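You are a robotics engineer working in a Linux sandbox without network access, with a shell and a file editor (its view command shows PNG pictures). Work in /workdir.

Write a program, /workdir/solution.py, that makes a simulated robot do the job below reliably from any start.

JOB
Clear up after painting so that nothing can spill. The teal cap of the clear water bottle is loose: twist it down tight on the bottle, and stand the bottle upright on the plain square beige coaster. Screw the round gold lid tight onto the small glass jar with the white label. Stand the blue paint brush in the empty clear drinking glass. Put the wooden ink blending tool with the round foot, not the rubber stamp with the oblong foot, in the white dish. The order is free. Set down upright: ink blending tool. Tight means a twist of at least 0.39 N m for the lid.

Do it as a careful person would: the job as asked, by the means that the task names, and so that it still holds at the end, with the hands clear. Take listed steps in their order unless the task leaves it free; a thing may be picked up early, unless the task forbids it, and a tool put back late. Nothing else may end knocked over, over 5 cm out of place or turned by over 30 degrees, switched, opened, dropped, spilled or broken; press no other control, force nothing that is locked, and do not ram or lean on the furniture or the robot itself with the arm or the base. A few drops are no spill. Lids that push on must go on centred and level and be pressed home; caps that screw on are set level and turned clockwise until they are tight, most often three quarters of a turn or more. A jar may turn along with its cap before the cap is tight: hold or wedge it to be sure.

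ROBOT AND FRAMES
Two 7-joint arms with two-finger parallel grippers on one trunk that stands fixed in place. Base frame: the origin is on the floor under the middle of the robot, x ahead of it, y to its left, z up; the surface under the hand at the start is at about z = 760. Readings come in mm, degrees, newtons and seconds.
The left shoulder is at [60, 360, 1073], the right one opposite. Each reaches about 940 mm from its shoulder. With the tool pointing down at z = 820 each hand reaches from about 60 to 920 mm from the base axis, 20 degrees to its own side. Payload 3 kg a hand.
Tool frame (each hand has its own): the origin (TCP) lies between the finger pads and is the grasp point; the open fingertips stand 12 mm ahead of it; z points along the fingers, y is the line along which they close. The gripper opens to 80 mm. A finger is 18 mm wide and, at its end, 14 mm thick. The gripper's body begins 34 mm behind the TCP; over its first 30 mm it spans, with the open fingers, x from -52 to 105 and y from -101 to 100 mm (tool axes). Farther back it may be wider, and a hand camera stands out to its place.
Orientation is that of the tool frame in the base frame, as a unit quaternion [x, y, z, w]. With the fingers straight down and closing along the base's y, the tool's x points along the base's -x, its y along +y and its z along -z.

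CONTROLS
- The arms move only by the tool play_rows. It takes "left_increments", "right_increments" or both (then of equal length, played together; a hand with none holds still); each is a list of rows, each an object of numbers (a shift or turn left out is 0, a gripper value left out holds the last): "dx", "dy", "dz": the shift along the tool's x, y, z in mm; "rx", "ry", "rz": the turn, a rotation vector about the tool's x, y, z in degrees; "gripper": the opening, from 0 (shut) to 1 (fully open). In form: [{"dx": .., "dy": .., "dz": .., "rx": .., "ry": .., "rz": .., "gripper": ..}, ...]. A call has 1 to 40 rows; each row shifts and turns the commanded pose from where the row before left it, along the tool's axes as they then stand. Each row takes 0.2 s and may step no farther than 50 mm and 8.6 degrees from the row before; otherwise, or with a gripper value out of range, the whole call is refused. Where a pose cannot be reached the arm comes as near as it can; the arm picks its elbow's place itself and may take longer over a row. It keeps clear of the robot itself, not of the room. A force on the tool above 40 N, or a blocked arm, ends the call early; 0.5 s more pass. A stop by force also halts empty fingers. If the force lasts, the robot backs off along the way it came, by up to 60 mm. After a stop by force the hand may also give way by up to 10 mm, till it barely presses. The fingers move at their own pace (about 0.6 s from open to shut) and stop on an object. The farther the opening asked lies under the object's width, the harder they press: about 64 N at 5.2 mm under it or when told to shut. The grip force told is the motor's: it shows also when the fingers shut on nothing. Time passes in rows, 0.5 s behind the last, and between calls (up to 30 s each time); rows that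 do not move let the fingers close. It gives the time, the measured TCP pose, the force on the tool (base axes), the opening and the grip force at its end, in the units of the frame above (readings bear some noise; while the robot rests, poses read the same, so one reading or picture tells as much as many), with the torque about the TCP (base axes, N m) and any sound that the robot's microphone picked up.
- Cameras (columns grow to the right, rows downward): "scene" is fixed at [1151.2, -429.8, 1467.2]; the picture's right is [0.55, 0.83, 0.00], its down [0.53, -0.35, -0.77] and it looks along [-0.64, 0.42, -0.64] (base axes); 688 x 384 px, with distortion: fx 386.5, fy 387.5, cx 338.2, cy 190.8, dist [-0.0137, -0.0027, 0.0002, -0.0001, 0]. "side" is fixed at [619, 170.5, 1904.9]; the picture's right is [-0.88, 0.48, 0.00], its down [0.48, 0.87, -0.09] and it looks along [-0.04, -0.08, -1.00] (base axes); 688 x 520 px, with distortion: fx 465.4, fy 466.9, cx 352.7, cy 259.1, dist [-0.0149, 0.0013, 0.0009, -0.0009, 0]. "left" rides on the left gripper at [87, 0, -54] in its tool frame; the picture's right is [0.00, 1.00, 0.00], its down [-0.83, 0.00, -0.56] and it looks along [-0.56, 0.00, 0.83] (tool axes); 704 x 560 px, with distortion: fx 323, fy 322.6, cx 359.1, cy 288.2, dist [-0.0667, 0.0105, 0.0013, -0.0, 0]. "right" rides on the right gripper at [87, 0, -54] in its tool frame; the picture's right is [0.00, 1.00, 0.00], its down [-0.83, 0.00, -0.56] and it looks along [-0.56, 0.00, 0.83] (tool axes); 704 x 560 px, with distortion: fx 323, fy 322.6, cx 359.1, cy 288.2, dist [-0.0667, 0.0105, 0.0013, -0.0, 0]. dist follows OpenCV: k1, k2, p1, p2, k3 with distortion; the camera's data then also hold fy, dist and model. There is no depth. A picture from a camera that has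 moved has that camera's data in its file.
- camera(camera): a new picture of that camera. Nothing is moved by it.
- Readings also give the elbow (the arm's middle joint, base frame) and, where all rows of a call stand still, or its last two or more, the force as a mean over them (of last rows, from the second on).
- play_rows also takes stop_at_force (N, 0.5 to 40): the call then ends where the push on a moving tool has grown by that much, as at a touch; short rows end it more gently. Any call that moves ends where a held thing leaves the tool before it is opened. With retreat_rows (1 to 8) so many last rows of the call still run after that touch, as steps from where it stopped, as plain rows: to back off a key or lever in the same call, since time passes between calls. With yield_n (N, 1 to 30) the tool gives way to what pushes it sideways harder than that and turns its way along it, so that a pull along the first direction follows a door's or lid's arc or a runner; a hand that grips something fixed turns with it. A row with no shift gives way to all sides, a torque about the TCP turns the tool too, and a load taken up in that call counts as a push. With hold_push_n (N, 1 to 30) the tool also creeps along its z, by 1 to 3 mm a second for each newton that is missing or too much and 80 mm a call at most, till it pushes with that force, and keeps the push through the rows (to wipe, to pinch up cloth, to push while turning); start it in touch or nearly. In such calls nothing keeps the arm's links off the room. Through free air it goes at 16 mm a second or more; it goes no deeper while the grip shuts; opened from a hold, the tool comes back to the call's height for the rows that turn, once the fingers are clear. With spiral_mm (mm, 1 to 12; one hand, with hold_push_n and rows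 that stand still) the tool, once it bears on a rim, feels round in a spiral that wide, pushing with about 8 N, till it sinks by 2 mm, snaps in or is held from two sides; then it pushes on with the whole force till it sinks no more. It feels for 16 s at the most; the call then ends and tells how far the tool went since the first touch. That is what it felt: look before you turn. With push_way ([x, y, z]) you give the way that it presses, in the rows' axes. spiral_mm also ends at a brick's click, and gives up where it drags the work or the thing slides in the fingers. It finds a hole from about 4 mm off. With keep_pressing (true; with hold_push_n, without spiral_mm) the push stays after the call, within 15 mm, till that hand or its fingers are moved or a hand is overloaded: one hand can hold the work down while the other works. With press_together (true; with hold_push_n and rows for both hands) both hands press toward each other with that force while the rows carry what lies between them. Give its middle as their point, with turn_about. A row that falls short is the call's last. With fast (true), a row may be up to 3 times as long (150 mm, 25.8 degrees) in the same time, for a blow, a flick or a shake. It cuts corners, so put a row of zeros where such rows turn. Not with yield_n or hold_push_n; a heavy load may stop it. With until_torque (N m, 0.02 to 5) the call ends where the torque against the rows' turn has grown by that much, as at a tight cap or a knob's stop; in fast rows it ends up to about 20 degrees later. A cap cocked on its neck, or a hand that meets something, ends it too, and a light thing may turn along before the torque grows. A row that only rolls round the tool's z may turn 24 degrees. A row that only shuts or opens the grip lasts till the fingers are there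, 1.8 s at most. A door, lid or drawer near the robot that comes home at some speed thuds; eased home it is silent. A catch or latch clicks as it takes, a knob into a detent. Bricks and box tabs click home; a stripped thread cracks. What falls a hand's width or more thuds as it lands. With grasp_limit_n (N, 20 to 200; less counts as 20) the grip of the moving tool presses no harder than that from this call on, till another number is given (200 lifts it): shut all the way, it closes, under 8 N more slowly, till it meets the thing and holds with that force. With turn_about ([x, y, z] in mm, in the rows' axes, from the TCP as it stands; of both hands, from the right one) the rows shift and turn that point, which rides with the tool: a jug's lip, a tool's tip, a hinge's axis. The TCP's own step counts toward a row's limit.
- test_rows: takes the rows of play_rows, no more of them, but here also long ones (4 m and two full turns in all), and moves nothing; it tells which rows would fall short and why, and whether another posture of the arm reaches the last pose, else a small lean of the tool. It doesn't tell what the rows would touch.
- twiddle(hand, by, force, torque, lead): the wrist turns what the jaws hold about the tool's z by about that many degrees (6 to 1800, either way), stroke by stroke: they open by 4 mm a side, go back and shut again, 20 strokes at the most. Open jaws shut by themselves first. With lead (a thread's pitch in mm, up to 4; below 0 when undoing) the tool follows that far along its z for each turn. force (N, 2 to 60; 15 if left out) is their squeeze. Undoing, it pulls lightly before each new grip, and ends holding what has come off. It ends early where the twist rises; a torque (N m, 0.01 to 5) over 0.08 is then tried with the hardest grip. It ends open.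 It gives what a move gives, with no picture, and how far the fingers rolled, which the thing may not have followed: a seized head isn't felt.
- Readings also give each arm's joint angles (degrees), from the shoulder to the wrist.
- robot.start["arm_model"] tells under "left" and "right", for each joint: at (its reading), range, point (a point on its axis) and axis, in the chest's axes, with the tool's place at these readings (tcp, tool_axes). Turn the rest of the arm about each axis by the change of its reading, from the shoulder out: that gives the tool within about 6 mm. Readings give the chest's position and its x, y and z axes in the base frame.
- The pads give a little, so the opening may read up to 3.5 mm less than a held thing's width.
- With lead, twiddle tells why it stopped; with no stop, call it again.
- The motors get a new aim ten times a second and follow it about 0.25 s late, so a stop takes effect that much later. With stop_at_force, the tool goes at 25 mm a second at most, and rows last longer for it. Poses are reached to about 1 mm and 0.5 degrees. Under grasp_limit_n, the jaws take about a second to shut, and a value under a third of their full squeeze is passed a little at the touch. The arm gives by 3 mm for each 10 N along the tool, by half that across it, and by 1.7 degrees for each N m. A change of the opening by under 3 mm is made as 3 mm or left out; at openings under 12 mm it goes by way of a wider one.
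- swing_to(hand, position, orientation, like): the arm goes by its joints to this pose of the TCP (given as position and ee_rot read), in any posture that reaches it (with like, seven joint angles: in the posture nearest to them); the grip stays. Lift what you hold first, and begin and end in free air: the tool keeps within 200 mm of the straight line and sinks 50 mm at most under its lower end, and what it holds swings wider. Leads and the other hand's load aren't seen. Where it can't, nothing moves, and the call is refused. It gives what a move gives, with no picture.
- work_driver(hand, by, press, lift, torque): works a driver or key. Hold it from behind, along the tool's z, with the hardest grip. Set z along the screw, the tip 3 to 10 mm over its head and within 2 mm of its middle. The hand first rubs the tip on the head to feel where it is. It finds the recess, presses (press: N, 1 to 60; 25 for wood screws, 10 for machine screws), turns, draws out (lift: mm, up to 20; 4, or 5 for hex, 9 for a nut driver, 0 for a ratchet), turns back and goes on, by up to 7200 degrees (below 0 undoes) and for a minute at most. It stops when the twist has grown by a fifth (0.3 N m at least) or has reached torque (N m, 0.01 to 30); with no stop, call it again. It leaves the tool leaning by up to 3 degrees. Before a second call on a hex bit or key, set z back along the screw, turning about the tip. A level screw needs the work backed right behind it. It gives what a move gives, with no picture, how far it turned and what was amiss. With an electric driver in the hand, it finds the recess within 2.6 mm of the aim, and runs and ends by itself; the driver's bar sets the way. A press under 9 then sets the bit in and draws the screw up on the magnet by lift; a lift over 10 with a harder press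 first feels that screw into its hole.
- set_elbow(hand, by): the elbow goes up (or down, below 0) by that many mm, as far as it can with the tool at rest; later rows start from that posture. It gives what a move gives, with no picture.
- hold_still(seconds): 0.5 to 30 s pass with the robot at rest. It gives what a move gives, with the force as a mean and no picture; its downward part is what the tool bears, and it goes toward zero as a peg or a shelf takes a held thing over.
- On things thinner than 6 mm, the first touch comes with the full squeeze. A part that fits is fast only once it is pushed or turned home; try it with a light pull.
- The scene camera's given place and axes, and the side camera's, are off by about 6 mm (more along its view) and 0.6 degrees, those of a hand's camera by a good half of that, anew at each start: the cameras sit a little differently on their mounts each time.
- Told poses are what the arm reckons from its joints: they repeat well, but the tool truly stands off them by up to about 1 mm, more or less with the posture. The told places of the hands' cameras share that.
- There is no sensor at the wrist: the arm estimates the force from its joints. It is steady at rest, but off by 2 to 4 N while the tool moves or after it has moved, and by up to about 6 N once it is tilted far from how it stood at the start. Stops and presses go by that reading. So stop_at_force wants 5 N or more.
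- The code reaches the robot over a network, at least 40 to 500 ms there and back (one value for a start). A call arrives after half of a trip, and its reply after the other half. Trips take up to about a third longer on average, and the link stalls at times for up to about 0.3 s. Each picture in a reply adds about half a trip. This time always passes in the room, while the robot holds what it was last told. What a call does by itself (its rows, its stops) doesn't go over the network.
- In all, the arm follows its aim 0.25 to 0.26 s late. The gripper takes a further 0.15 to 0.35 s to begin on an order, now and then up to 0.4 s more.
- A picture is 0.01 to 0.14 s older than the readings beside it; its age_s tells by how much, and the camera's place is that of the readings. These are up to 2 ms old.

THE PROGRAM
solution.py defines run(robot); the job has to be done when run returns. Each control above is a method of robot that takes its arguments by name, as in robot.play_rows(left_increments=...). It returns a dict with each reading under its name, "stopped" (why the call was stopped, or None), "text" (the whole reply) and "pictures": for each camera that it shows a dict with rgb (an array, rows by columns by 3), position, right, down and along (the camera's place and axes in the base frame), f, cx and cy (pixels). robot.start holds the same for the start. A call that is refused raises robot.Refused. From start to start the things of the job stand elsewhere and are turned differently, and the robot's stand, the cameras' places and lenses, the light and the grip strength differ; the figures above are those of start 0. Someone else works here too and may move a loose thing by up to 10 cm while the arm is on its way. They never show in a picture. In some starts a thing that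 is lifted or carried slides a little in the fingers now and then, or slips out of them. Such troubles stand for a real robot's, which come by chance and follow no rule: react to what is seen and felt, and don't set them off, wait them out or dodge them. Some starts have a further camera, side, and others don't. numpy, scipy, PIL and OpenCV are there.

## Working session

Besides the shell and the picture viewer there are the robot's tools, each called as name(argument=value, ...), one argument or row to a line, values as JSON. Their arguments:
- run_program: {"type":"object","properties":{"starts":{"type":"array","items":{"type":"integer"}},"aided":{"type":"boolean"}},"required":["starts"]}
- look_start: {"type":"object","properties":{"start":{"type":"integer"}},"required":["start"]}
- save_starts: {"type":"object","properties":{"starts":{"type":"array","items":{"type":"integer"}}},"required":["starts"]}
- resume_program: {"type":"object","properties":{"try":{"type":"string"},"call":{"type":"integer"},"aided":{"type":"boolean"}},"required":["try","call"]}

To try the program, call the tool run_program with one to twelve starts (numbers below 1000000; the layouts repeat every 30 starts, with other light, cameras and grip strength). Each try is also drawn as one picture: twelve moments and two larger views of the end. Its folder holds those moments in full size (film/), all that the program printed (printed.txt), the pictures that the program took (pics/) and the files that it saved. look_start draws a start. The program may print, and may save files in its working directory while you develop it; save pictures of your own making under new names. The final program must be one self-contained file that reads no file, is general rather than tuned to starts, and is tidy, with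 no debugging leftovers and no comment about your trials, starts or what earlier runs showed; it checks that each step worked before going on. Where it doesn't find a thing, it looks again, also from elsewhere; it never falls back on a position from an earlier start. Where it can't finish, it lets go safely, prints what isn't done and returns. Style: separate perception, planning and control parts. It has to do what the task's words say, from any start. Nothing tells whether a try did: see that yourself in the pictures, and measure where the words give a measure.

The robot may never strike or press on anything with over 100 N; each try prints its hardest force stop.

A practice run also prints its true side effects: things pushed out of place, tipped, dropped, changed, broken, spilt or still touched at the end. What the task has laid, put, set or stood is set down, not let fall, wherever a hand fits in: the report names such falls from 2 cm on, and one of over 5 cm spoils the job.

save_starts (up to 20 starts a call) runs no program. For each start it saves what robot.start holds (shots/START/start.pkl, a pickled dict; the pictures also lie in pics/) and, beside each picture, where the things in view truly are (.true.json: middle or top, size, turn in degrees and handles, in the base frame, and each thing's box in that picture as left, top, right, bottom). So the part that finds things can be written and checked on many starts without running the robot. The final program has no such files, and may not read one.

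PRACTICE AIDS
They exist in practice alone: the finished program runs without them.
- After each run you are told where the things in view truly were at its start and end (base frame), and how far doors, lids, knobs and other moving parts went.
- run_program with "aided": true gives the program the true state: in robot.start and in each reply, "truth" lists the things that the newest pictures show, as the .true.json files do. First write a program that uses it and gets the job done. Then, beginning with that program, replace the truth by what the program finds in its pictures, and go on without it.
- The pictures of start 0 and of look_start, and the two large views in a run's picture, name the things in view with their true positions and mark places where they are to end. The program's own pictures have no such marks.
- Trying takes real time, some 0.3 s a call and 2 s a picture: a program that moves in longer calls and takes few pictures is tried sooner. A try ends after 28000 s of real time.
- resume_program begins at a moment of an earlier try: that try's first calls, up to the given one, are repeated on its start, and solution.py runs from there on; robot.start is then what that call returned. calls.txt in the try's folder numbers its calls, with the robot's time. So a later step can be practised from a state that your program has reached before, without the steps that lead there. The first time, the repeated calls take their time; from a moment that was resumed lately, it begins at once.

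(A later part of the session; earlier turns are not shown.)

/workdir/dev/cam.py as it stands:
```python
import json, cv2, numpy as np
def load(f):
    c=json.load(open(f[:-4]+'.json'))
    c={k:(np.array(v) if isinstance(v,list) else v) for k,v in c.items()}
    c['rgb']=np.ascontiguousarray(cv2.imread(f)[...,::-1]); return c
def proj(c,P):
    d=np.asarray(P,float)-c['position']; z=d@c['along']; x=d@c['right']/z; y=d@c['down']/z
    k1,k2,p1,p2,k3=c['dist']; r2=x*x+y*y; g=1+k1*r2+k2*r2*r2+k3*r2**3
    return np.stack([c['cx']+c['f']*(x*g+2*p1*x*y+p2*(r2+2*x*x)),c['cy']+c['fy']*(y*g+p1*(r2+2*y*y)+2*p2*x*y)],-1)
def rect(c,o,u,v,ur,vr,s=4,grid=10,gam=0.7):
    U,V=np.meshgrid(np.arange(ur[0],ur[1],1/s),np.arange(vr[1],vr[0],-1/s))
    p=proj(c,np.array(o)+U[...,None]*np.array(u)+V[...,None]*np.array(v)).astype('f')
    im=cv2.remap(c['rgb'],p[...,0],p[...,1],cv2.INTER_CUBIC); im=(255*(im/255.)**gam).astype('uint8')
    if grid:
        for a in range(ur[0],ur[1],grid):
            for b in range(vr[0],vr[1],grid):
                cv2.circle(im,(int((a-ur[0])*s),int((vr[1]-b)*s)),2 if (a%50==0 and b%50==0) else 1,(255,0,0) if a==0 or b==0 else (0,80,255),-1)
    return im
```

```bash
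cd /workdir; cat src/c_planning.py
```

```text
# ======================================================================================
# Planning
#
# A pose of a hand is (x, y, z, turn, lean). The hand's camera stands out toward the
# heading `turn`; the fingers point down, swung by `lean` toward that heading.
# ======================================================================================

SAFE_Z = 1010.0
HOVER = 62.0
GOOD_GAP = 22.0
LEAST_GAP = 4.0


def tool_axes(poses):
    """Rotation matrices whose columns are the tool's x, y and z."""
    poses = np.asarray(poses, float)
    side, lean = heading(poses[..., 3]), np.radians(poses[..., 4:5])
    x, z = np.cos(lean) * side + np.sin(lean) * UP, np.sin(lean) * side - np.cos(lean) * UP
    return np.stack([x, np.cross(z, x), z], -1)


def shifted(poses, by=(0.0, 0.0, 0.0), turn=0.0, lean=0.0):
    poses = np.array(poses, float)
    poses[..., :3] += by
    poses[..., 3] += turn
    poses[..., 4] += lean
    return poses


def at_height(poses, z):
    poses = np.array(poses, float)
    poses[..., 2] = z
    return poses


def safe_height(pose):
    """How high the TCP has to be for a hand of this lean to pass over everything."""
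    return SAFE_Z + abs(pose[4]) / 2


def backed_off(poses, distance):
    return shifted(poses, -distance * tool_axes(poses)[..., 2])


class Arm:
    """Kinematics of one arm, from the robot's own description."""

    def __init__(self, model, chest, chest_axes):
        chest, chest_axes = np.array(chest, float), np.array(chest_axes, float)
        self.rest = np.radians(model["at"])
        self.limits = np.radians(model["range"])
        self.points = chest + np.array(model["point"]) @ chest_axes
        self.axes = unit(np.array(model["axis"]) @ chest_axes)
        self.tcp = chest + np.array(model["tcp"]) @ chest_axes
        self.tool = (np.array(model["tool_axes"]) @ chest_axes).T
        self.rest_pose = np.array([*self.tcp, np.degrees(np.arctan2(self.tool[1, 0], self.tool[0, 0])) % 360, 0])

    def forward(self, joints):
        """Joint points, joint axes, TCP and tool axes for each row of joint angles (radians)."""
        turn, shift = np.tile(np.eye(3), (len(joints), 1, 1)), np.zeros((len(joints), 3))
        points, axes = [], []
        for point, axis, angle in zip(self.points, self.axes, (joints - self.rest).T):
            points.append(turn @ point + shift)
            axes.append(turn @ axis)
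            cross = np.cross(np.eye(3), axis)
            turn = turn @ (np.eye(3) + np.sin(angle)[:, None, None] * cross
                           + (1 - np.cos(angle))[:, None, None] * (cross @ cross))
            shift = points[-1] - turn @ point
        return np.stack(points, 1), np.stack(axes, 1), turn @ self.tcp + shift, turn @ self.tool

    def solve(self, poses):
        """Joint angles on going from rest to each pose, and whether it is reached with ease."""
        joints = np.tile(self.rest, (len(poses), 1))
        for share in (*np.linspace(0.1, 1, 10), 1, 1, 1, 1):
            aim = self.rest_pose + share * (poses - self.rest_pose)
            points, axes, tcp, tool = self.forward(joints)
            twist = np.cross(tool, tool_axes(aim), axis=1).sum(2) / 2
            error = np.hstack([(aim[:, :3] - tcp) / 400, twist])
            rates = np.concatenate([np.cross(axes, tcp[:, None] - points) / 400, axes], 2)
            step = rates @ np.linalg.solve(rates.transpose(0, 2, 1) @ rates + 1e-3 * np.eye(6), error[..., None])
            joints = joints + step[..., 0].clip(-0.6, 0.6)
        room = np.minimum(joints - self.limits[:, 0], self.limits[:, 1] - joints).min(1)
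        stretch = np.linalg.norm(points[:, 4] - points[:, 0], axis=1)
        return joints, (np.linalg.norm(error, axis=1) < 0.004) & (room > np.radians(3)) & (stretch < 703)


# Things as upright prisms: half length, half width, rounding, height.
SOLIDS = {
    "bottle": ((0, 0, 28, 127), (0, 0, 22, 142), (0, 0, 16, 178)),
    "lid": ((0, 0, 23.5, 15),),
    "jar": ((0, 0, 28, 66), (0, 0, 24, 88)),
    "closed jar": ((0, 0, 28, 66), (0, 0, 24, 94)),
    "tool": ((0, 0, 17, 27), (0, 0, 11, 77)),
    "stamp": ((26, 16, 0, 20), (0, 0, 15, 64)),
    "glass": ((0, 0, 36, 100),),
    "coaster": ((45, 45, 0, 4),),
    "dish": ((55, 37.5, 10, 32),),
    "brush": ((96, 0, 4.5, 9),),
    "standing brush": ((0, 0, 80, 205),),
    "fallen tool": ((22, 0, 17, 35),),
    "fallen bottle": ((62, 0, 28, 56),),
}
BULKY_HEIGHT, COVERED_HEIGHT = 32.0, 65.0
LID_DEPTH, HOOK_LEAN = 8.5, 12.0
SUPPORT = {"coaster": 4.0, "dish": 7.0, "glass": 9.0, "jar": 79.5}

# How a thing is taken from above: TCP over its foot, its width there, the opening
# to come with, the squeeze, the leans that may be used, and the radius of its foot.
Grip = namedtuple("Grip", "height width opening force leans foot")
GRIPS = {
    "bottle": Grip(168.0, 32.0, 56.0, 60.0, (0, -15, 15, -30, 30), 28.0),
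    "lid": Grip(15.5, 47.0, 66.0, 45.0, (0,), 23.5),
    "closed jar": Grip(90.0, 47.0, 66.0, 50.0, (0, -15, 15, -30, 30), 28.0),
    "tool": Grip(58.0, 21.0, 46.0, 30.0, (0, -15, 15, -30, 30), 17.0),
    "brush": Grip(0.0, 8.0, 28.0, 30.0, (0, 15, 28), 4.5),
    "fallen tool": Grip(0.0, 21.0, 40.0, 45.0, (15, 28, 45, 58), 17.0),
    "fallen bottle": Grip(31.0, 56.0, 80.0, 60.0, (7,), 28.0),
}


def balls(xs, ys, zs, radius):
    return combinations(xs, ys, zs, (radius,))


CAMERA, CAMERA_WAY = (87.0, 0.0, -54.0), (-0.56, 0.0, 0.83)

# The hand as balls (x, y, z, radius) in the tool frame.
HAND_BALLS = np.vstack([
    balls((-9, 9), np.linspace(-92, 92, 12), (-44,), 10), balls((0,), np.linspace(-80, 80, 9), (-62, -84), 24),
    balls((-47,), (-10, 10), (-51, -75), 8), balls((-38,), (0,), (-63,), 17),
    balls((93,), (0,), (-67,), 22), balls((45, 62), (0,), (-86,), 10),
    balls((0,), (0,), (-137,), 49), balls((0,), (-78, 78), (-125,), 22)])


def finger_balls(opening):
    sides = np.array([-1, 1])
    return np.vstack([balls((-4, 4), sides * (opening / 2 + 7), (5,), 8),
                      balls((0,), sides * (opening / 2 + 9), (-8,), 10),
                      balls((0,), sides * (opening / 2 + 15), (-24,), 13)])


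def outside(points, sighting, solid):
    """Level distance of points from a thing's prism."""
    own = (points[..., :2] - sighting[:2]) @ heading([sighting.yaw, sighting.yaw + 90])[:, :2].T
    return np.linalg.norm(np.maximum(np.abs(own) - solid[:2], 0), axis=-1) - solid[2]


def merits_of(gaps, costs):
    return np.where(gaps >= LEAST_GAP, np.minimum(gaps, GOOD_GAP) - costs, -np.inf)


def best_of(poses, gaps, costs):
    """The pose with the most room for the least cost, and its merit."""
    merits = merits_of(gaps, costs)
    return poses[np.argmax(merits)], float(merits.max())


def best_plan(options):
    """Of options (merit, ...), the rest of the best one, or None."""
    merit, *plan = max(options, key=lambda option: option[0], default=(-np.inf,))
    return plan if np.isfinite(merit) else None


class Scene:
    """What stands where on the table, and how much room that leaves the arms.

    `failures` lists the hands and poses at which a move has gone wrong.
    """

    def __init__(self, arms, failures, things, grid, bare, covered, bulky):
        self.arms, self.failures, self.things = arms, failures, things
        own = np.zeros_like(bare)
        for name, sighting in things.items():
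            own |= outside(grid, sighting, SOLIDS[name][0]) < 14
        table = ndimage.binary_closing(np.maximum.accumulate(bare, axis=0), np.ones((1, 45)))
        self.distances = {name: ndimage.distance_transform_edt(~np.pad(mask, 1, constant_values=True)) * MAP_CELL
                          for name, mask in (("taken", ~(bare | own & table)), ("covered", covered & ~own),
                                             ("bulky", bulky & ~own))}

    def support(self, name):
        """How high over the table a thing stands."""
        for base in ("coaster", "dish"):
            if base != name and base in self.things:
                if outside(np.array(self.things[name]), self.things[base], SOLIDS[base][0]) <= 0:
                    return SUPPORT[base]
        return 0.0

    def distance_to(self, name, points):
        cells = np.rint((points[..., :2] - (AREA[0][0], AREA[1][0])) / MAP_CELL).astype(int) + 1
        cells = np.clip(cells, 0, np.array(self.distances[name].shape) - 1)
        return self.distances[name][cells[..., 0], cells[..., 1]]

    def room_at(self, points, ignore=()):
        """Radius of bare table around each point."""
        room = self.distance_to("taken", points)
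        for name, sighting in self.things.items():
            if name not in ignore:
                room = np.minimum(room, outside(points, sighting, SOLIDS[name][0]))
        return room

    def free_spots(self, radius, ignore=()):
        spots = level_grid(AREA, 30.0, 0).reshape(-1, 3)
        return spots[self.room_at(spots, ignore) > radius]

    def _body(self, hand, poses, own):
        """Balls of the wrist, the hand and `own` at each pose; which are the wrist's; what is in reach."""
        arm = self.arms[hand]
        joints, reached = arm.solve(poses)
        points, axes, tcp, tool = arm.forward(joints)
        wrist, inward = points[:, 5], -np.sign(arm.points[0, 1] * arm.axes[5, 1])
        to_elbow = unit(points[:, 3] - wrist)
        links = np.stack([tcp - 190 * tool[..., 2], tcp - 240 * tool[..., 2], wrist, wrist + 70 * to_elbow,
                          wrist + 150 * to_elbow, wrist + 85 * inward * axes[:, 5]], 1)
        own = np.vstack([HAND_BALLS, own])
        centres = np.concatenate([links, poses[:, None, :3] + own[:, :3] @ tool_axes(poses).transpose(0, 2, 1)], 1)
        radii = np.tile(np.concatenate([(53, 53, 58, 60, 64, 48), own[:, 3]]), (len(poses), 1))
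        rigid = links.shape[1] + len(HAND_BALLS)
        reached &= (centres[..., 2] - radii)[:, :rigid].min(1) > TABLE + 3
        reached &= (centres[..., 0] + radii).max(1) < AREA[0][1] + 15
        # A wrist that is nearly straight may lie to any side of the hand.
        radii[:, 2:6] += np.interp(np.abs(np.degrees(joints[:, 5:6])), (5, 35), (55, 0))
        return centres, radii, np.arange(radii.shape[1]) < links.shape[1], reached

    def _obstacles(self, centres, of_wrist, ignore):
        """Level distance of the centres from each obstacle, with the obstacle's top."""
        yield self.distance_to("bulky", centres), TABLE + BULKY_HEIGHT
        yield np.where(of_wrist, self.distance_to("covered", centres), np.inf), TABLE + COVERED_HEIGHT
        in_dish = any(self.support(name) == SUPPORT["dish"] for name in ignore if name in self.things)
        for name in self.things.keys() - set(ignore):
            for solid in SOLIDS[name]:
                aside = outside(centres, self.things[name], solid)
                yield np.abs(aside + 1) if in_dish and name == "dish" else aside.clip(0), TABLE + solid[3]

    def gaps(self, hand, poses, opening, ignore=()):
        """Least distance of the arm from any obstacle at each pose; -inf out of reach."""
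        centres, radii, of_wrist, reached = self._body(hand, poses, finger_balls(opening))
        reached &= self.arms[hand].solve(at_height(poses, np.maximum(poses[:, 2], SAFE_Z)))[1]
        least = np.min([(np.hypot(aside, (centres[..., 2] - top).clip(0)) - radii).min(1)
                        for aside, top in self._obstacles(centres, of_wrist, ignore)], 0)
        for failed in (pose for own, pose in self.failures if own == hand):
            alike = (np.abs(poses - failed)[:, [0, 1, 3]] < (50, 50, 25)).all(1)
            least[alike] = np.minimum(least[alike], LEAST_GAP)
        return np.where(reached, least, -np.inf)

    def low_way(self, hand, start, end, name, load_balls):
        """Poses that carry a thing from over `start` to over `end`, no higher than need be.

        Should the thing slip out, it has not far to fall, and the fingertips pass over it.
        """
        margin, count = 18.0, 36
        level = min(start[2], end[2])
        start, end = at_height(start, level), at_height(end, level)
        share = np.linspace(0, 1, count)[:, None]
        detours = np.pad(combinations(*[np.arange(-200, 201, 50)] * 2), ((0, 0), (0, 3)))
        ways = start + share * (end - start) + np.sin(np.pi * share) * detours[:, None]
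        own = np.vstack([finger_balls(GRIPS[name].width), load_balls])
        centres, radii, of_wrist, reached = self._body(hand, ways.reshape(-1, 5), own)
        lows = centres[..., 2] - radii
        lifts = [np.where(aside < radii + margin, top + margin - lows, 0).max(1)
                 for aside, top in self._obstacles(centres, of_wrist, (name,))]
        lift = np.max(lifts + [TABLE + margin - lows.min(1)], 0).reshape(len(ways), count)
        ways[..., 2] += ndimage.maximum_filter1d(lift, 5, axis=1)
        ways[..., 2] = ways[..., 2].clip(TABLE + SOLIDS[name][-1][3] + 15)
        off_table = (self.distance_to("taken", ways) == 0) * 60
        steps = np.linalg.norm(np.gradient(ways[..., :2], axis=1), axis=-1) + 2
        costs = (steps * (25 + ways[..., 2] - level + off_table)).sum(1)
        return ways[np.argmin(costs + 1e7 * (~reached).reshape(len(ways), count).sum(1))]


TURNS = np.arange(-60.0, 421.0, 10.0)


def ring_of_poses(place, height, lean):
    return combinations((place[0],), (place[1],), (TABLE + height,), TURNS, (lean,))


def rated_poses(scene, hand, name, place, support, lean):
    """The poses in which a hand may hold a round thing that stands at a place, and their merits."""
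    poses = ring_of_poses(place, support + GRIPS[name].height, lean)
    gaps = scene.gaps(hand, poses, GRIPS[name].opening, (name,))
    reach = apart(place, scene.arms[hand].points[0])
    return poses, merits_of(gaps, np.abs(TURNS - 180) / 60 + abs(lean) / 10 + reach / 200)


def spin_costs(wanted_turn):
    return np.abs(TURNS - wanted_turn) / 15


def plan_pose(scene, hand, name, place, support, lean, wanted_turn):
    """The best of the rated poses near a turn, and its merit."""
    poses, merits = rated_poses(scene, hand, name, place, support, lean)
    merits = merits - spin_costs(wanted_turn)
    return poses[np.argmax(merits)], float(merits.max())


def plan_transfer(scene, name, place, support=0.0, spin=0.0):
    """The hand and grasp that take a round thing to a place and turn it by about `spin`, or None."""
    options = []
    for hand, lean in itertools.product(HANDS, GRIPS[name].leans):
        grasps, here = rated_poses(scene, hand, name, scene.things[name], scene.support(name), lean)
        there = rated_poses(scene, hand, name, place, support, lean)[1]
        merits = here + (there - spin_costs(TURNS[:, None] + spin)).max(1)
        options.append((merits.max(), hand, grasps[np.argmax(merits)]))
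    return best_plan(options)


def plan_relay(scene, name, radius):
    """A roomy spot that both arms reach, or None."""
    spots = scene.free_spots(radius, (name,))
    for arm in scene.arms.values():
        poses = np.hstack([at_height(spots, TABLE + 60), np.tile((180, 0), (len(spots), 1))])
        spots = spots[arm.solve(poses)[1]]
    return spots[np.argmax(scene.room_at(spots, (name,)))] if len(spots) else None


def plan_view(scene, hand, point, pose, aside=0.0, onward=None):
    """The pose nearest to this one from which the hand's camera looks at a point, or None.

    The point is to lie `aside` of the fingers, and the way to the pose `onward` in reach.
    """
    changes = combinations(*[np.arange(-105, 106, 35)] * 2, (0,), (-50, -25, 0, 25, 50), (-15, 0, 15))
    poses = pose + changes[np.argsort(np.linalg.norm(changes, axis=1))]
    rays = np.einsum("ni,nij->nj", point - poses[:, :3], tool_axes(poses)) - CAMERA
    poses = poses[(unit(rays) @ CAMERA_WAY > 0.88) & (np.abs(rays[:, 1]) >= aside)]
    for share in (0.0,) if onward is None else (0.0, 0.25, 0.5, 0.75):
        poses = poses[scene.arms[hand].solve(poses + share * (onward - poses) if share else poses)[1]]
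    return poses[0] if len(poses) else None


# How far one hand alone runs a cap down. The jar is light and creeps round under it, so it gets less.
ROLLS = {"bottle": 230.0, "lid": 72.0}


def plan_roll(scene, hand, name, place, height):
    """A clockwise roll of an upright hand over a cap, as long as there is room: its first pose and its angle."""
    poses = ring_of_poses(place, height, 0)
    runs, count = ndimage.label(scene.gaps(hand, poses, GRIPS[name].opening, (name, "jar")) > 9)
    if not count:
        return None, 0.0
    run = poses[runs == np.argmax(np.bincount(runs)[1:]) + 1]
    angle = min(float(run[-1, 3] - run[0, 3]), ROLLS[name])
    return shifted(run.mean(0), turn=angle / 2), angle


def plan_cap_roll(scene):
    """The hand that can roll the bottle's cap farthest, its first pose and the angle, or None."""
    options, bottle = [], scene.things["bottle"]
    for hand in HANDS:
        first, angle = plan_roll(scene, hand, "bottle", bottle, scene.support("bottle") + GRIPS["bottle"].height)
        if angle >= 40:
            options.append((angle - apart(bottle, scene.arms[hand].points[0]) / 10, hand, first, angle))
    return best_plan(options)


def plan_lid(scene):
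    """The hand and grasp that take the lid to the jar and can roll it on, or None."""
    options = []
    for hand in HANDS:
        grasps, merits = rated_poses(scene, hand, "lid", scene.things["lid"], scene.support("lid"), 0.0)
        angle = plan_roll(scene, hand, "lid", scene.things["jar"], SUPPORT["jar"] + GRIPS["lid"].height)[1]
        if angle >= 70:
            reach = apart(scene.things["jar"], scene.arms[hand].points[0])
            options.append((merits.max() + angle / 10 - reach / 100, hand, grasps[np.argmax(merits)]))
    return best_plan(options)


def hooking_way(seat, lean):
    """Poses that tip the held lid, hook its low side over the jar's neck, draw it in and level it again."""
    height, low_side = GRIPS["lid"].height, -np.sign(lean) * heading(seat[3])
    on_rim = shifted(seat, (LID_DEPTH - height) * UP)
    stations = ((4.5, 7.0, 1.0), (4.5, 1.5, 1.0), (-3.5, 1.5, 1.0), (-3.5, -1.0, 1.0), (-2.5, -3.0, 0.3), (0, -4.0, 0))
    return backed_off([shifted(on_rim, aside * low_side + over * UP, lean=share * lean)
                       for aside, over, share in stations], height)


def plan_hooking(scene, hand, seat):
    """The ways to hook the lid on: the roomier one, then the other if there is room for it."""
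    ways = [hooking_way(seat, lean) for lean in (HOOK_LEAN, -HOOK_LEAN)]
    gaps = [min(scene.gaps(hand, way, GRIPS["lid"].width, ("lid", "jar")).min(), GOOD_GAP) for way in ways]
    ways = ways if gaps[0] >= gaps[1] else ways[::-1]
    return ways if min(gaps) >= LEAST_GAP else ways[:1]


# One hand holds the vessel from the side, its camera up. The other leans away from that
# camera and twists the cap between the turns `first` and `last`.
Hold = namedtuple("Hold", "holder pose first last merit")
HOLD_HEIGHTS = {"closed jar": (54.0,), "bottle": (75.0, 100.0)}
HOLD_LEAN, TWIST_LEAN, HOLD_SHORT, HOLD_APPROACH = 83.0, -30.0, 3.0, 42.0


def plan_holds(scene, name, places, support=0.0):
    """For each place, the best way to tighten the vessel there (its merit is -inf if there is none)."""
    places = np.asarray(places, float)[:, :2]
    best = [Hold(None, None, 0.0, 0.0, -np.inf)] * len(places)

    def poses_at(height, turns, lean):
        poses = np.zeros((len(places), len(turns), 5))
        poses[..., :2], poses[..., 2:] = places[:, None], combinations((TABLE + support + height,), turns, (lean,))
        return poses

    def gaps(hand, poses, opening):
        return scene.gaps(hand, poses.reshape(-1, 5), opening, (name,)).reshape(poses.shape[:2])

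    for holder, across in (("right", 90.0), ("left", 270.0)):
        turns = across + np.arange(-80, 81, 10)
        twist = gaps(OTHER[holder], poses_at(GRIPS[name].height, turns, TWIST_LEAN), GRIPS[name].opening)
        for height in HOLD_HEIGHTS[name]:
            poses = backed_off(poses_at(height, turns[3:-3], HOLD_LEAN), HOLD_SHORT)
            hold = np.minimum(gaps(holder, poses, 80), gaps(holder, backed_off(poses, HOLD_APPROACH), 80))
            for low, high in ((-3, 3), (-2, 2), (-3, 0), (0, 3)):
                stroke_gaps = [twist[:, 3 + step:len(turns) - 3 + step] for step in range(low, high + 1)]
                costs = np.abs(turns[3:-3] - across) / 15 + (6 - high + low)
                for index, room in enumerate(np.min(stroke_gaps + [hold], 0)):
                    pose, merit = best_of(poses[index], room - 4, costs)
                    if merit > best[index].merit:
                        best[index] = Hold(holder, pose, pose[3] + 10 * high, pose[3] + 10 * low, merit)
    return best


def plan_hold(scene, name):
    """The best way to tighten the vessel where it stands."""
    return plan_holds(scene, name, [scene.things[name][:2]], scene.support(name))[0]


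def plan_workplace(scene, name):
    """The nearest spot to which a vessel can be taken and where both hands have room, or None."""
    spots = scene.free_spots(55.0, (name,))
    distances = np.linalg.norm(spots[:, :2] - scene.things[name][:2], axis=1)
    nearest = np.argsort(distances)[:140]
    merits = np.array([hold.merit for hold in plan_holds(scene, name, spots[nearest])]) - distances[nearest] / 25
    for index in np.argsort(-merits)[:8]:
        if np.isfinite(merits[index]) and plan_transfer(scene, name, spots[nearest[index]]):
            return spots[nearest[index]]
    return None


def lying_grasps(scene, name, offsets, leans):
    """Poses that pinch a lying thing at these offsets along it; a lean over 0 tips the hand toward its top."""
    thing, poses = scene.things[name], []
    for offset, lean, half_turns in itertools.product(offsets, leans, range(-3, 4)):
        tip = 12 * np.cos(np.radians(lean)) + 8.5 * np.sin(np.radians(lean))
        height = TABLE + scene.support(name) + max(tip + 1.8, GRIPS[name].height)
        place = (thing.x, thing.y, height) + offset * heading(thing.yaw)
        poses.append((*place, thing.yaw % 360 + 180 * half_turns, lean if half_turns % 2 else -lean))
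    return np.array([pose for pose in poses if TURNS[0] <= pose[3] <= TURNS[-1]])


def axis_in_hand(scene, name, grasp):
    """The axis of a lying thing in the frame of the tool that takes it."""
    thing, (foot, way) = scene.things[name], LYING[name]
    foot, above = placed(np.array([foot, foot + way]), np.array([thing[:3]]))[0] + scene.support(name) * UP
    return Axis((foot - grasp[:3]) @ tool_axes(grasp), (above - foot) @ tool_axes(grasp))


def standing_poses(place, support, held, slant=0.0):
    """The poses that put the foot of a held axis on a place, slanting away from the hand."""
    lean = np.degrees(np.arctan2(held.way[0], -held.way[2]))
    poses = ring_of_poses(place, support, lean - np.sign(lean) * slant)
    return shifted(poses, -tool_axes(poses) @ held.foot)


def plan_righting(scene, name):
    """A hand, a grasp and a pose that stand a fallen thing up on a bare spot, or None."""
    thing, grip, options = scene.things[name], GRIPS[name], []
    grasps = lying_grasps(scene, name, (21,) if name == "fallen tool" else (0,), grip.leans)
    spots = sorted(scene.free_spots(48.0, (name,)), key=lambda spot: apart(spot, thing))[:60:3]
    for hand in HANDS if spots else ():
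        for grasp, gap in zip(grasps, scene.gaps(hand, grasps, grip.opening, (name,))):
            if gap >= LEAST_GAP:
                poses = np.vstack([standing_poses(spot, 0.0, axis_in_hand(scene, name, grasp)) for spot in spots])
                costs = np.linalg.norm((poses - grasp)[:, [0, 1, 3]], axis=1) / 25
                pose, merit = best_of(poses, scene.gaps(hand, poses, grip.opening, (name,)), costs)
                options.append((merit + min(gap, GOOD_GAP) - abs(abs(grasp[4]) - 35) / 10, hand, grasp, pose))
    return best_plan(options)


BRUSH_SLANT, OVER_GLASS = 17.0, 185.0


def plan_standing(scene, hand, held):
    """The pose that stands the held brush in the glass, and its merit."""
    poses = standing_poses(scene.things["glass"], SUPPORT["glass"], held, BRUSH_SLANT)
    poses = shifted(poses, -13 * np.sign(held.way[0]) * heading(poses[:, 3]))
    gaps = np.minimum(*[scene.gaps(hand, option, 50.0, ("brush",)) for option in (poses, backed_off(poses, 30))])
    gaps[~scene.arms[hand].solve(shifted(poses, OVER_GLASS * UP))[1]] = -np.inf
    middle = poses[np.isfinite(gaps), 3].mean() if np.isfinite(gaps).any() else 0.0
    return best_of(poses, gaps, np.abs(poses[:, 3] - middle) / 40)


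def plan_glass_view(scene, hand, held):
    """A pose from which the hand looks past the brush that it holds at the glass, or None."""
    standing, merit = plan_standing(scene, hand, held)
    rim = np.array([*scene.things["glass"][:2], TABLE + SOLIDS["glass"][0][3]])
    over = shifted(standing, OVER_GLASS * UP)
    return plan_view(scene, hand, rim, np.append(over[:4], 20.0), 70.0, over) if np.isfinite(merit) else None


def plan_brush(scene):
    """The hand and grasp that take the brush to the glass, or None."""
    options = []
    brush = scene.things["brush"]
    grasps = lying_grasps(scene, "brush", (25, 40, 62), GRIPS["brush"].leans)
    for hand in HANDS:
        for grasp, gap in zip(grasps, scene.gaps(hand, grasps, GRIPS["brush"].opening, ("brush",))):
            if gap >= LEAST_GAP:
                merit = min(gap, GOOD_GAP) + plan_standing(scene, hand, axis_in_hand(scene, "brush", grasp))[1]
                options.append((merit - abs(abs(grasp[4]) - 15) / 4 - apart(grasp, brush) / 8, hand, grasp))
    for merit, hand, grasp in sorted(options, key=lambda option: -option[0]):
        if np.isfinite(merit) and plan_glass_view(scene, hand, axis_in_hand(scene, "brush", grasp)) is not None:
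            return hand, grasp
    return None


def plan_brush_relay(scene):
    """A hand, a grasp and a pose that lay the brush where it can be taken to the glass, or None."""
    brush, opening = scene.things["brush"], GRIPS["brush"].opening
    grasps = lying_grasps(scene, "brush", (10, 35, -15, -40, 62, -65), (0,))
    spots = scene.free_spots(35.0, ("brush",))
    lays = np.array([(x, y, yaw) for x, y, _ in spots for yaw in brush.yaw + np.arange(-180, 181, 30)])
    room = scene.room_at(placed(stroke(-100, 100, 0, 9)[0], lays), ("brush",)).min(1)
    costs = np.abs(lays[:, 1]) + np.abs(lays[:, 2] - brush.yaw) / 3 - 2 * room.clip(0, 70)
    lays = lays[room > 22][np.argsort(costs[room > 22])]
    for hand in sorted(HANDS, key=lambda hand: apart(scene.arms[hand].points[0], brush)):
        grasp, merit = best_of(grasps, scene.gaps(hand, grasps, opening, ("brush",)),
                               np.linalg.norm(grasps[:, :2] - brush[:2], axis=1) / 8 + np.abs(grasps[:, 3] - 180) / 60)
        if not np.isfinite(merit) or not len(lays):
            continue
        poses = np.tile(grasp, (len(lays), 1))
        poses[:, :2] = lays[:, :2] + (grasp[:2] - brush[:2]) @ heading(brush.yaw)[:2] * heading(lays[:, 2])[:, :2]
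        poses[:, 3] += lays[:, 2] - brush.yaw
        for index in np.flatnonzero(scene.gaps(hand, poses, opening, ("brush",)) > 15)[:60]:
            trial = copy.copy(scene)
            trial.things = dict(scene.things, brush=Sighting(*lays[index], 1.0))
            if plan_brush(trial):
                return hand, grasp, poses[index]
    return None
```

```bash
cd /workdir; cat dev/rl.py dev/sv.py dev/ed.py dev/build.sh dev/probe.py; cat runs/031_start212/printed.txt
```

```text
import sys,re,os; sys.path.insert(0,'/workdir/dev')
from ev import *
def pics(run):
    """call number -> dict(file, opening, truth, where, finds)"""
    d='/workdir/runs/'+run; fs=[f for f in sorted(glob.glob(d+'/pics/*.png'),key=lambda f:int(os.path.basename(f).split('_')[0])) if '/000_' not in f]
    out={}; T={}; op={'L':79.9,'R':79.9}; last=None; at={}
    for l in open(d+'/log.txt'):
        if l.startswith('  FIND') and last: out[last]['finds'].append(l.strip()[5:])
        if l.startswith('  '): continue
        for n,v in re.findall(r'(\w+)\(([-\d ]+)\)',l): T[n]=tuple(map(float,v.split()))
        for h,o in re.findall(r'([LR])\[[^\]]*\] F[^o]*o([\d.]+)',l): op[h]=float(o)
        for h,o in re.findall(r'([LR])\[([^|]*)\|',l): at[h]=np.array(o.split(),float)
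        if ' CAM' in l:
            f=fs[len(out)]; last=int(l.split()[0])
            out[last]=dict(file=f,opening=op['L' if 'left' in f else 'R'],tcp=at.get('L' if 'left' in f else 'R'),truth=dict(T),where=l.split()[2],finds=[])
    return out
def mk(S,p):
    v=mkview(S,p['file'],p['opening'])
    if p['tcp'] is not None: v.tcp=p['tcp']
    return v
def views(S,run):
    P=pics(run); first=[mk(S,P[n]) for n in list(P)[:6]]
    cal={h:(S.camera_mount([v for v in first if v.hand==h]),S.table_colour([v for v in first if v.hand==h])) for h in S.HANDS}
    def get(n,load=()):
        v=mk(S,P[n]); return v.developed(*cal[v.hand]).without(load)
    return P,get,cal
def show(run,ns,cols=2,size=(600,477),out='/tmp/a.png'):
    P=pics(run); mont([load(P[n]['file'])['rgb'] for n in ns],cols,out,size,ns)
if __name__=='__main__': show(sys.argv[1],[int(a) for a in sys.argv[2:]],*( (3,(440,350)) if len(sys.argv)>6 else ()))
def surveys(S,run):
    P,get,cal=views(S,run); g=[]; last=None
    for n,p in P.items():
        if '_views_from' in p['where']:
            g.append(n)
            if len(g)==6: yield g[0],[get(k) for k in g],P[g[-1]]['truth']; g=[]
        else: g=[]
"""replay single-view finds of one kind"""
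import sys; sys.path.insert(0,'/workdir/dev')
from rl import *
import cv2; cv2.setNumThreads(1)
S=module('a','b'); kind=sys.argv[1]; out=[]
for run in sys.argv[2:]:
    run=run.split('/')[-1]
    P,get,cal=views(S,run)
    for n,p in P.items():
        for f in p['finds']:
            if f.startswith(kind) and ' s' in f:
                t=p['truth'][{'closed jar':'lid','bottle':'cap'}.get(kind,kind)]
                if kind=='closed jar' and t[2]<830: t=p['truth']['jar']; tag='OPEN'
                else: tag=''
                s=S.sightings(kind,[get(n)],(t[0]+2,t[1]-2,0),20)[0]
                out.append((round(s.score,2),f.split(' s')[1][:4],round(S.apart(s,t),1),run[:3]+run[9:],n,tag))
out.sort(); print(len(out)); print(*out[:22],sep='\n'); print(sorted([o for o in out if not o[5]],key=lambda o:-o[2])[:6]); print(np.mean([o[2] for o in out if not o[5]]))
def sub(part,*pairs):
    import glob
    p=glob.glob(f'/workdir/src/{part}_*.py')[0]; s=open(p).read()
    for a,b in zip(pairs[::2],pairs[1::2]):
        assert s.count(a)==1,(s.count(a),a)
        s=s.replace(a,b)
    open(p,'w').write(s)
def fn(part,name,new):
    """replace the def/class called name (any indent) by new text"""
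    import glob,re
    p=glob.glob(f'/workdir/src/{part}_*.py')[0]; L=open(p).read().split('\n')
    idx=[i for i,l in enumerate(L) if re.match(r'\s*(def|class) '+name+r'\b',l)]; assert len(idx)==1,(name,idx)
    i=idx[0]; ind=len(L[i])-len(L[i].lstrip()); j=i+1
    while j<len(L) and (not L[j].strip() or len(L[j])-len(L[j].lstrip())>ind): j+=1
    k=j
    while not L[k-1].strip(): k-=1
    L[i:(k if new else j)]=new.strip('\n').split('\n') if new else []
    open(p,'w').write('\n'.join(L))
#!/bin/bash
cd /workdir; cat src/*.py > solution.py
if [ "$1" = dev ]; then cat dev/probe.py >> solution.py; fi
if [ -n "$2" ]; then cat $2 >> solution.py; fi
python3 -m py_compile solution.py && (python3 -m pyflakes solution.py 2>/dev/null; wc -l solution.py); rm -rf __pycache__


# ---------------- DEV PROBE ----------------
import sys as _sys, time as _time, traceback as _tb
_N={'water bottle':'bottle','chipboard blank':'coaster','clip jar':'jar','paint brush':'brush','ink blending tool':'tool','sponge dish':'dish','brush water glass':'glass','rubber stamp':'stamp'}
_LOG=[None]; _T={}
def _log(*a): print(*a,file=_LOG[0],flush=True)
def _f(v,n=1): return ' '.join('%.*f'%(n,x) for x in v)
def _truth(o):
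    tr=o.get('truth') or []
    if isinstance(tr,dict): tr=tr.get('things',[])
    out=[]
    for t in tr:
        if 'centre' not in t: continue
        n=_N.get(t['name'],t['name'])
        if n=='lid' and t['size'][0]<40: n='cap'
        if n.startswith(('ink pad','chipboard div')): n+=str(round(t['centre'][1]/25))
        v=(*t['centre'],t.get('yaw',0),t.get('tilt',0))
        if n not in _T or max(abs(a-b) for a,b in zip(v,_T[n]))>0.5:
            if n in _T or n in _N.values() or n in('lid','cap'): out.append('%s(%s)'%(n,_f(v,0)))
            _T[n]=v
    return ' '.join(out)
class _Spy:
    def __init__(s,r): s.r=r; s.start=r.start; s.Refused=r.Refused; s.n=0; _log('START',_truth(r.start))
    def __getattr__(s,name):
        def call(**k):
            o=getattr(s.r,name)(**k); s.n+=1
            st=[f.name for f in _tb.extract_stack() if f.name not in('call','play','follow','move_all','run','<module>','<genexpr>','view')][-2:]
            hs=[h for h in HANDS if h+'_increments' in k or k.get('camera')==h or k.get('hand')==h]
            txt=[]
            for h in hs:
                if h+'_position' not in o: continue
                A=Rotation.from_quat(o[h+'_ee_rot']).as_matrix()
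                txt.append('%s[%s|%s] F%s Tz%.2f/%.2f o%.1f'%(h[0].upper(),_f(o[h+'_position']),_f(np.degrees([np.arctan2(A[0,1],-A[1,1])%(2*np.pi),np.arctan2(A[2,0],-A[2,2])]),0),_f(o[h+'_ft_force'],0),o[h+'_wrist_torque'][2],o[OTHER[h]+'_wrist_torque'][2],o[h+'_opening'])+(' J'+_f(o[h+'_joint angles'],0) if len(k.get(h+'_increments',[0]*99))>9 else ''))
            extra=[l[:130] for l in o['text'].split('\n') if l and not l.startswith(('left_','right_','chest','time_s')) and 'allow a turn' not in l and 'stops so far' not in l and name!='camera']
            extra=['TOUCH' if 'as much as was asked' in l else l for l in extra]
            _log(s.n,'%.0fs'%o.get('time_s',0),'.'.join(st),'CAM' if name=='camera' else '',*txt,_truth(o),*(['!!']+extra if extra else []))
            return o
        return call
_find=find
def find(kind,views,near=None,within=np.inf,*a,**k):
    r=_find(kind,views,near,within,*a,**k)
    if near is not None or r is None:
        t=_T.get({'closed jar':'lid','bottle':'cap'}.get(kind,kind))
        if near is not None and within!=15: _log('  FIND',kind,r and _f(r[:3])+' s%.2f'%r.score,'err '+_f((r.x-t[0],r.y-t[1])) if r and t else '')
    return r
_find_all=find_all
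def find_all(views,*a,**k):
    t0=_time.process_time(); r=_find_all(views,*a,**k); out=[]
    for n,s in r.items():
        t=_T.get({'closed jar':'lid','bottle':'cap'}.get(n,n))
        out.append('%s(%s s%.2f%s)'%(n,_f(s[:3] if n in('brush',) else s[:2],0),s.score,' e%.1f'%apart(s,t) if t else ''))
    _log('  SURVEY',len(views),' '.join(out),'%.0fs'%(_time.process_time()-t0)); return r
_ti=Trouble.__init__
def _tinit(s,m): _ti(s,m); _log('  TROUBLE',m)
Trouble.__init__=_tinit
_run=run
def run(robot):
    _LOG[0]=open('log.txt','w')
    _run(_Spy(robot))
MOST_ATTEMPTS=4; MOST_STEPS=14
Looking again, because the tool is no longer seen where it was.
Looking again, because the tool is no longer seen where it was.
Looking again, because the fingers shut to 0 mm instead of 21.
The cap of the bottle took a twist of 0.85 N m.
The cap of the closed jar took a twist of 1.28 N m.
Looking again, because the tool is not found.
Looking again, because the tool is not found.
Looking again, because the tool is not found.
Not done: the ink blending tool does not stand in the dish.
```

```bash
cd /workdir; cmp solution.py dev/solution_v031.py && echo same
cat > dev/hv.py <<'E'
"""close looks: score, error and shift from the last survey, by kind and caller"""
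import re,glob,collections,numpy as np
D=collections.defaultdict(list)
for f in sorted(glob.glob('/workdir/runs/0*/log.txt')):
    r=f.split('/')[-2]
    if r[:3] not in('018','019','020','021','022','029'): continue
    where=''; sv={}
    for l in open(f):
        if ' CAM' in l: where=l.split()[2]
        if l.startswith('  SURVEY'): sv={n.strip():(float(x),float(y)) for n,x,y in re.findall(r'([a-z ]+)\((-?\d+) (-?\d+)',l)}
        m=re.match(r'  FIND ([a-z ]+) (-?[\d.]+) (-?[\d.]+) \S+ s([\d.]+) err (\S+) (\S+)',l)
        if m:
            k=m[1]; x,y,s,ex,ey=map(float,m.groups()[1:])
            sh=np.hypot(x-sv[k][0],y-sv[k][1]) if k in sv else np.nan
            sv.pop(k,None)
            D[k,where].append((s,np.hypot(ex,ey),sh,r))
for k,v in sorted(D.items()):
    a=np.array([x[:3] for x in v])
    print(k,len(v),'score',np.percentile(a[:,0],[0,5,50]).round(2),'err',np.percentile(a[:,1],[50,95,100]).round(1),'shift',np.sort(a[np.isfinite(a[:,2]),2])[-4:].round(1))
E
python3 dev/hv.py; cat dev/ev.py | head -60
```

```text
same
('bottle', 'confirm.look_at') 174 score [0.63 0.7  0.91] err [1.3 3.9 5.8] shift [2.8 2.9 3.1 3.3]
('brush', 'confirm.look_at') 46 score [0.76 0.86 0.94] err [1.2 4.2 5.2] shift [5.1 5.1 5.9 6.7]
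('closed jar', 'confirm.look_at') 130 score [0.44 0.58 0.92] err [  1.4 100.6 107.7] shift [1.8 3.  3.8 3.9]
('coaster', 'carry_to.look_at') 43 score [0.75 0.76 0.78] err [1.  2.  4.7] shift [2.1 2.2 2.6 2.9]
('dish', 'carry_to.look_at') 53 score [0.48 0.62 0.71] err [1.5 2.8 3.2] shift [3.3 3.6 4.1 4.9]
('glass', 'carry_to.look_at') 42 score [0.51 0.76 0.96] err [1.5 3.5 5.2] shift [4.1 4.6 4.7 5.1]
('jar', 'carry_to.look_at') 42 score [0.76 0.83 0.91] err [1.3 2.7 3.7] shift [4.1 4.6 4.9 5.9]
('jar', 'seat_lid.look_at') 2 score [0.97 0.97 0.97] err [1.3 1.5 1.5] shift []
('lid', 'confirm.look_at') 42 score [0.8  0.83 0.95] err [0.6 1.6 1.8] shift [2.6 2.7 2.8 3. ]
('tool', 'confirm.look_at') 54 score [0.46 0.74 0.93] err [0.8 1.7 1.9] shift [2.9 3.1 3.7 3.9]
import sys,glob,time,types,warnings; sys.path.insert(0,'/workdir/dev')
from cam import load; from tr import *; from mont import *
def module(*parts):
    m=types.ModuleType('sol'); src=''.join(open(f).read() for f in sorted(glob.glob('/workdir/src/*.py')) if not parts or f.split('/')[-1][0] in parts)
    open('/tmp/sol_dev.py','w').write(src); exec(compile(src,'/tmp/sol_dev.py','exec'),m.__dict__); return m
CAMAX=np.array([[0,1,0],[-.8268,0,-.5625],[-.5625,0,.8268]]); CAMP=np.array([86.67,0,-53.49])
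def mkview(S,f,opening=79.9):
    c=load(f); R=np.array([c['right'],c['down'],c['along']]).T@CAMAX
    v=S.View(*(['x'] if 'Aspect' in S.__dict__ else []),c,c['position']-R@CAMP,R,opening); v.file=f; v.hand='left' if 'left' in f else 'right'; return v
NAMES={'water bottle':'bottle','chipboard blank':'coaster','clip jar':'jar','paint brush':'brush','ink blending tool':'tool','sponge dish':'dish','brush water glass':'glass','rubber stamp':'stamp'}
def layout(s):
    o={}
    for t in truth(s%30):
        n=NAMES.get(t['name'])
        if t['name']=='lid' and t['size'][0]>40: n='lid'
        if n: o[n]=(t['centre'][0],t['centre'][1],t['yaw'])
    o['stamp']=(o['lid'][0]+220,o['lid'][1]+230,-90); o['brush']=(*o['brush'][:2],o['brush'][2]+180)
    return o
def survey(S,d):
    fs=[f for f in sorted(glob.glob(d+'/pics/*.png')) if '000_' not in f and ('left' in f or 'right' in f)][:6]
    V=[mkview(S,f) for f in fs]; cal={}
    for h in ('left','right'):
        W=[v for v in V if v.hand==h]; cal[h]=(S.camera_mount(W),S.table_colour(W))
        pass
    return [v.developed(*cal[v.hand]) for v in V],cal
if __name__=='__main__':
    S=module('a','b')
    for d in sys.argv[1:]:
        s=int(d.split('start')[-1]); t0=time.time(); V,cal=survey(S,d); L=layout(s); out=[]
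        for k in S.LOOKS:
            F=S.sightings(k,V); t=L.get(k,(0,0,0))
            ok=lambda f: S.apart(f,t)<10 and (k!='brush' or abs((f.yaw-t[2]+180)%360-180)<5)
            g=[f for f in F if ok(f)]; b=[f.score for f in F if not ok(f)]
            out.append('%s %s/%02d'%(k[:4],'%.1f:%02d'%(S.apart(g[0],t),g[0].score*100) if g else '--',100*max(b+[0])))
        print(s,' '.join(out),'%.0fs'%(time.time()-t0))
```

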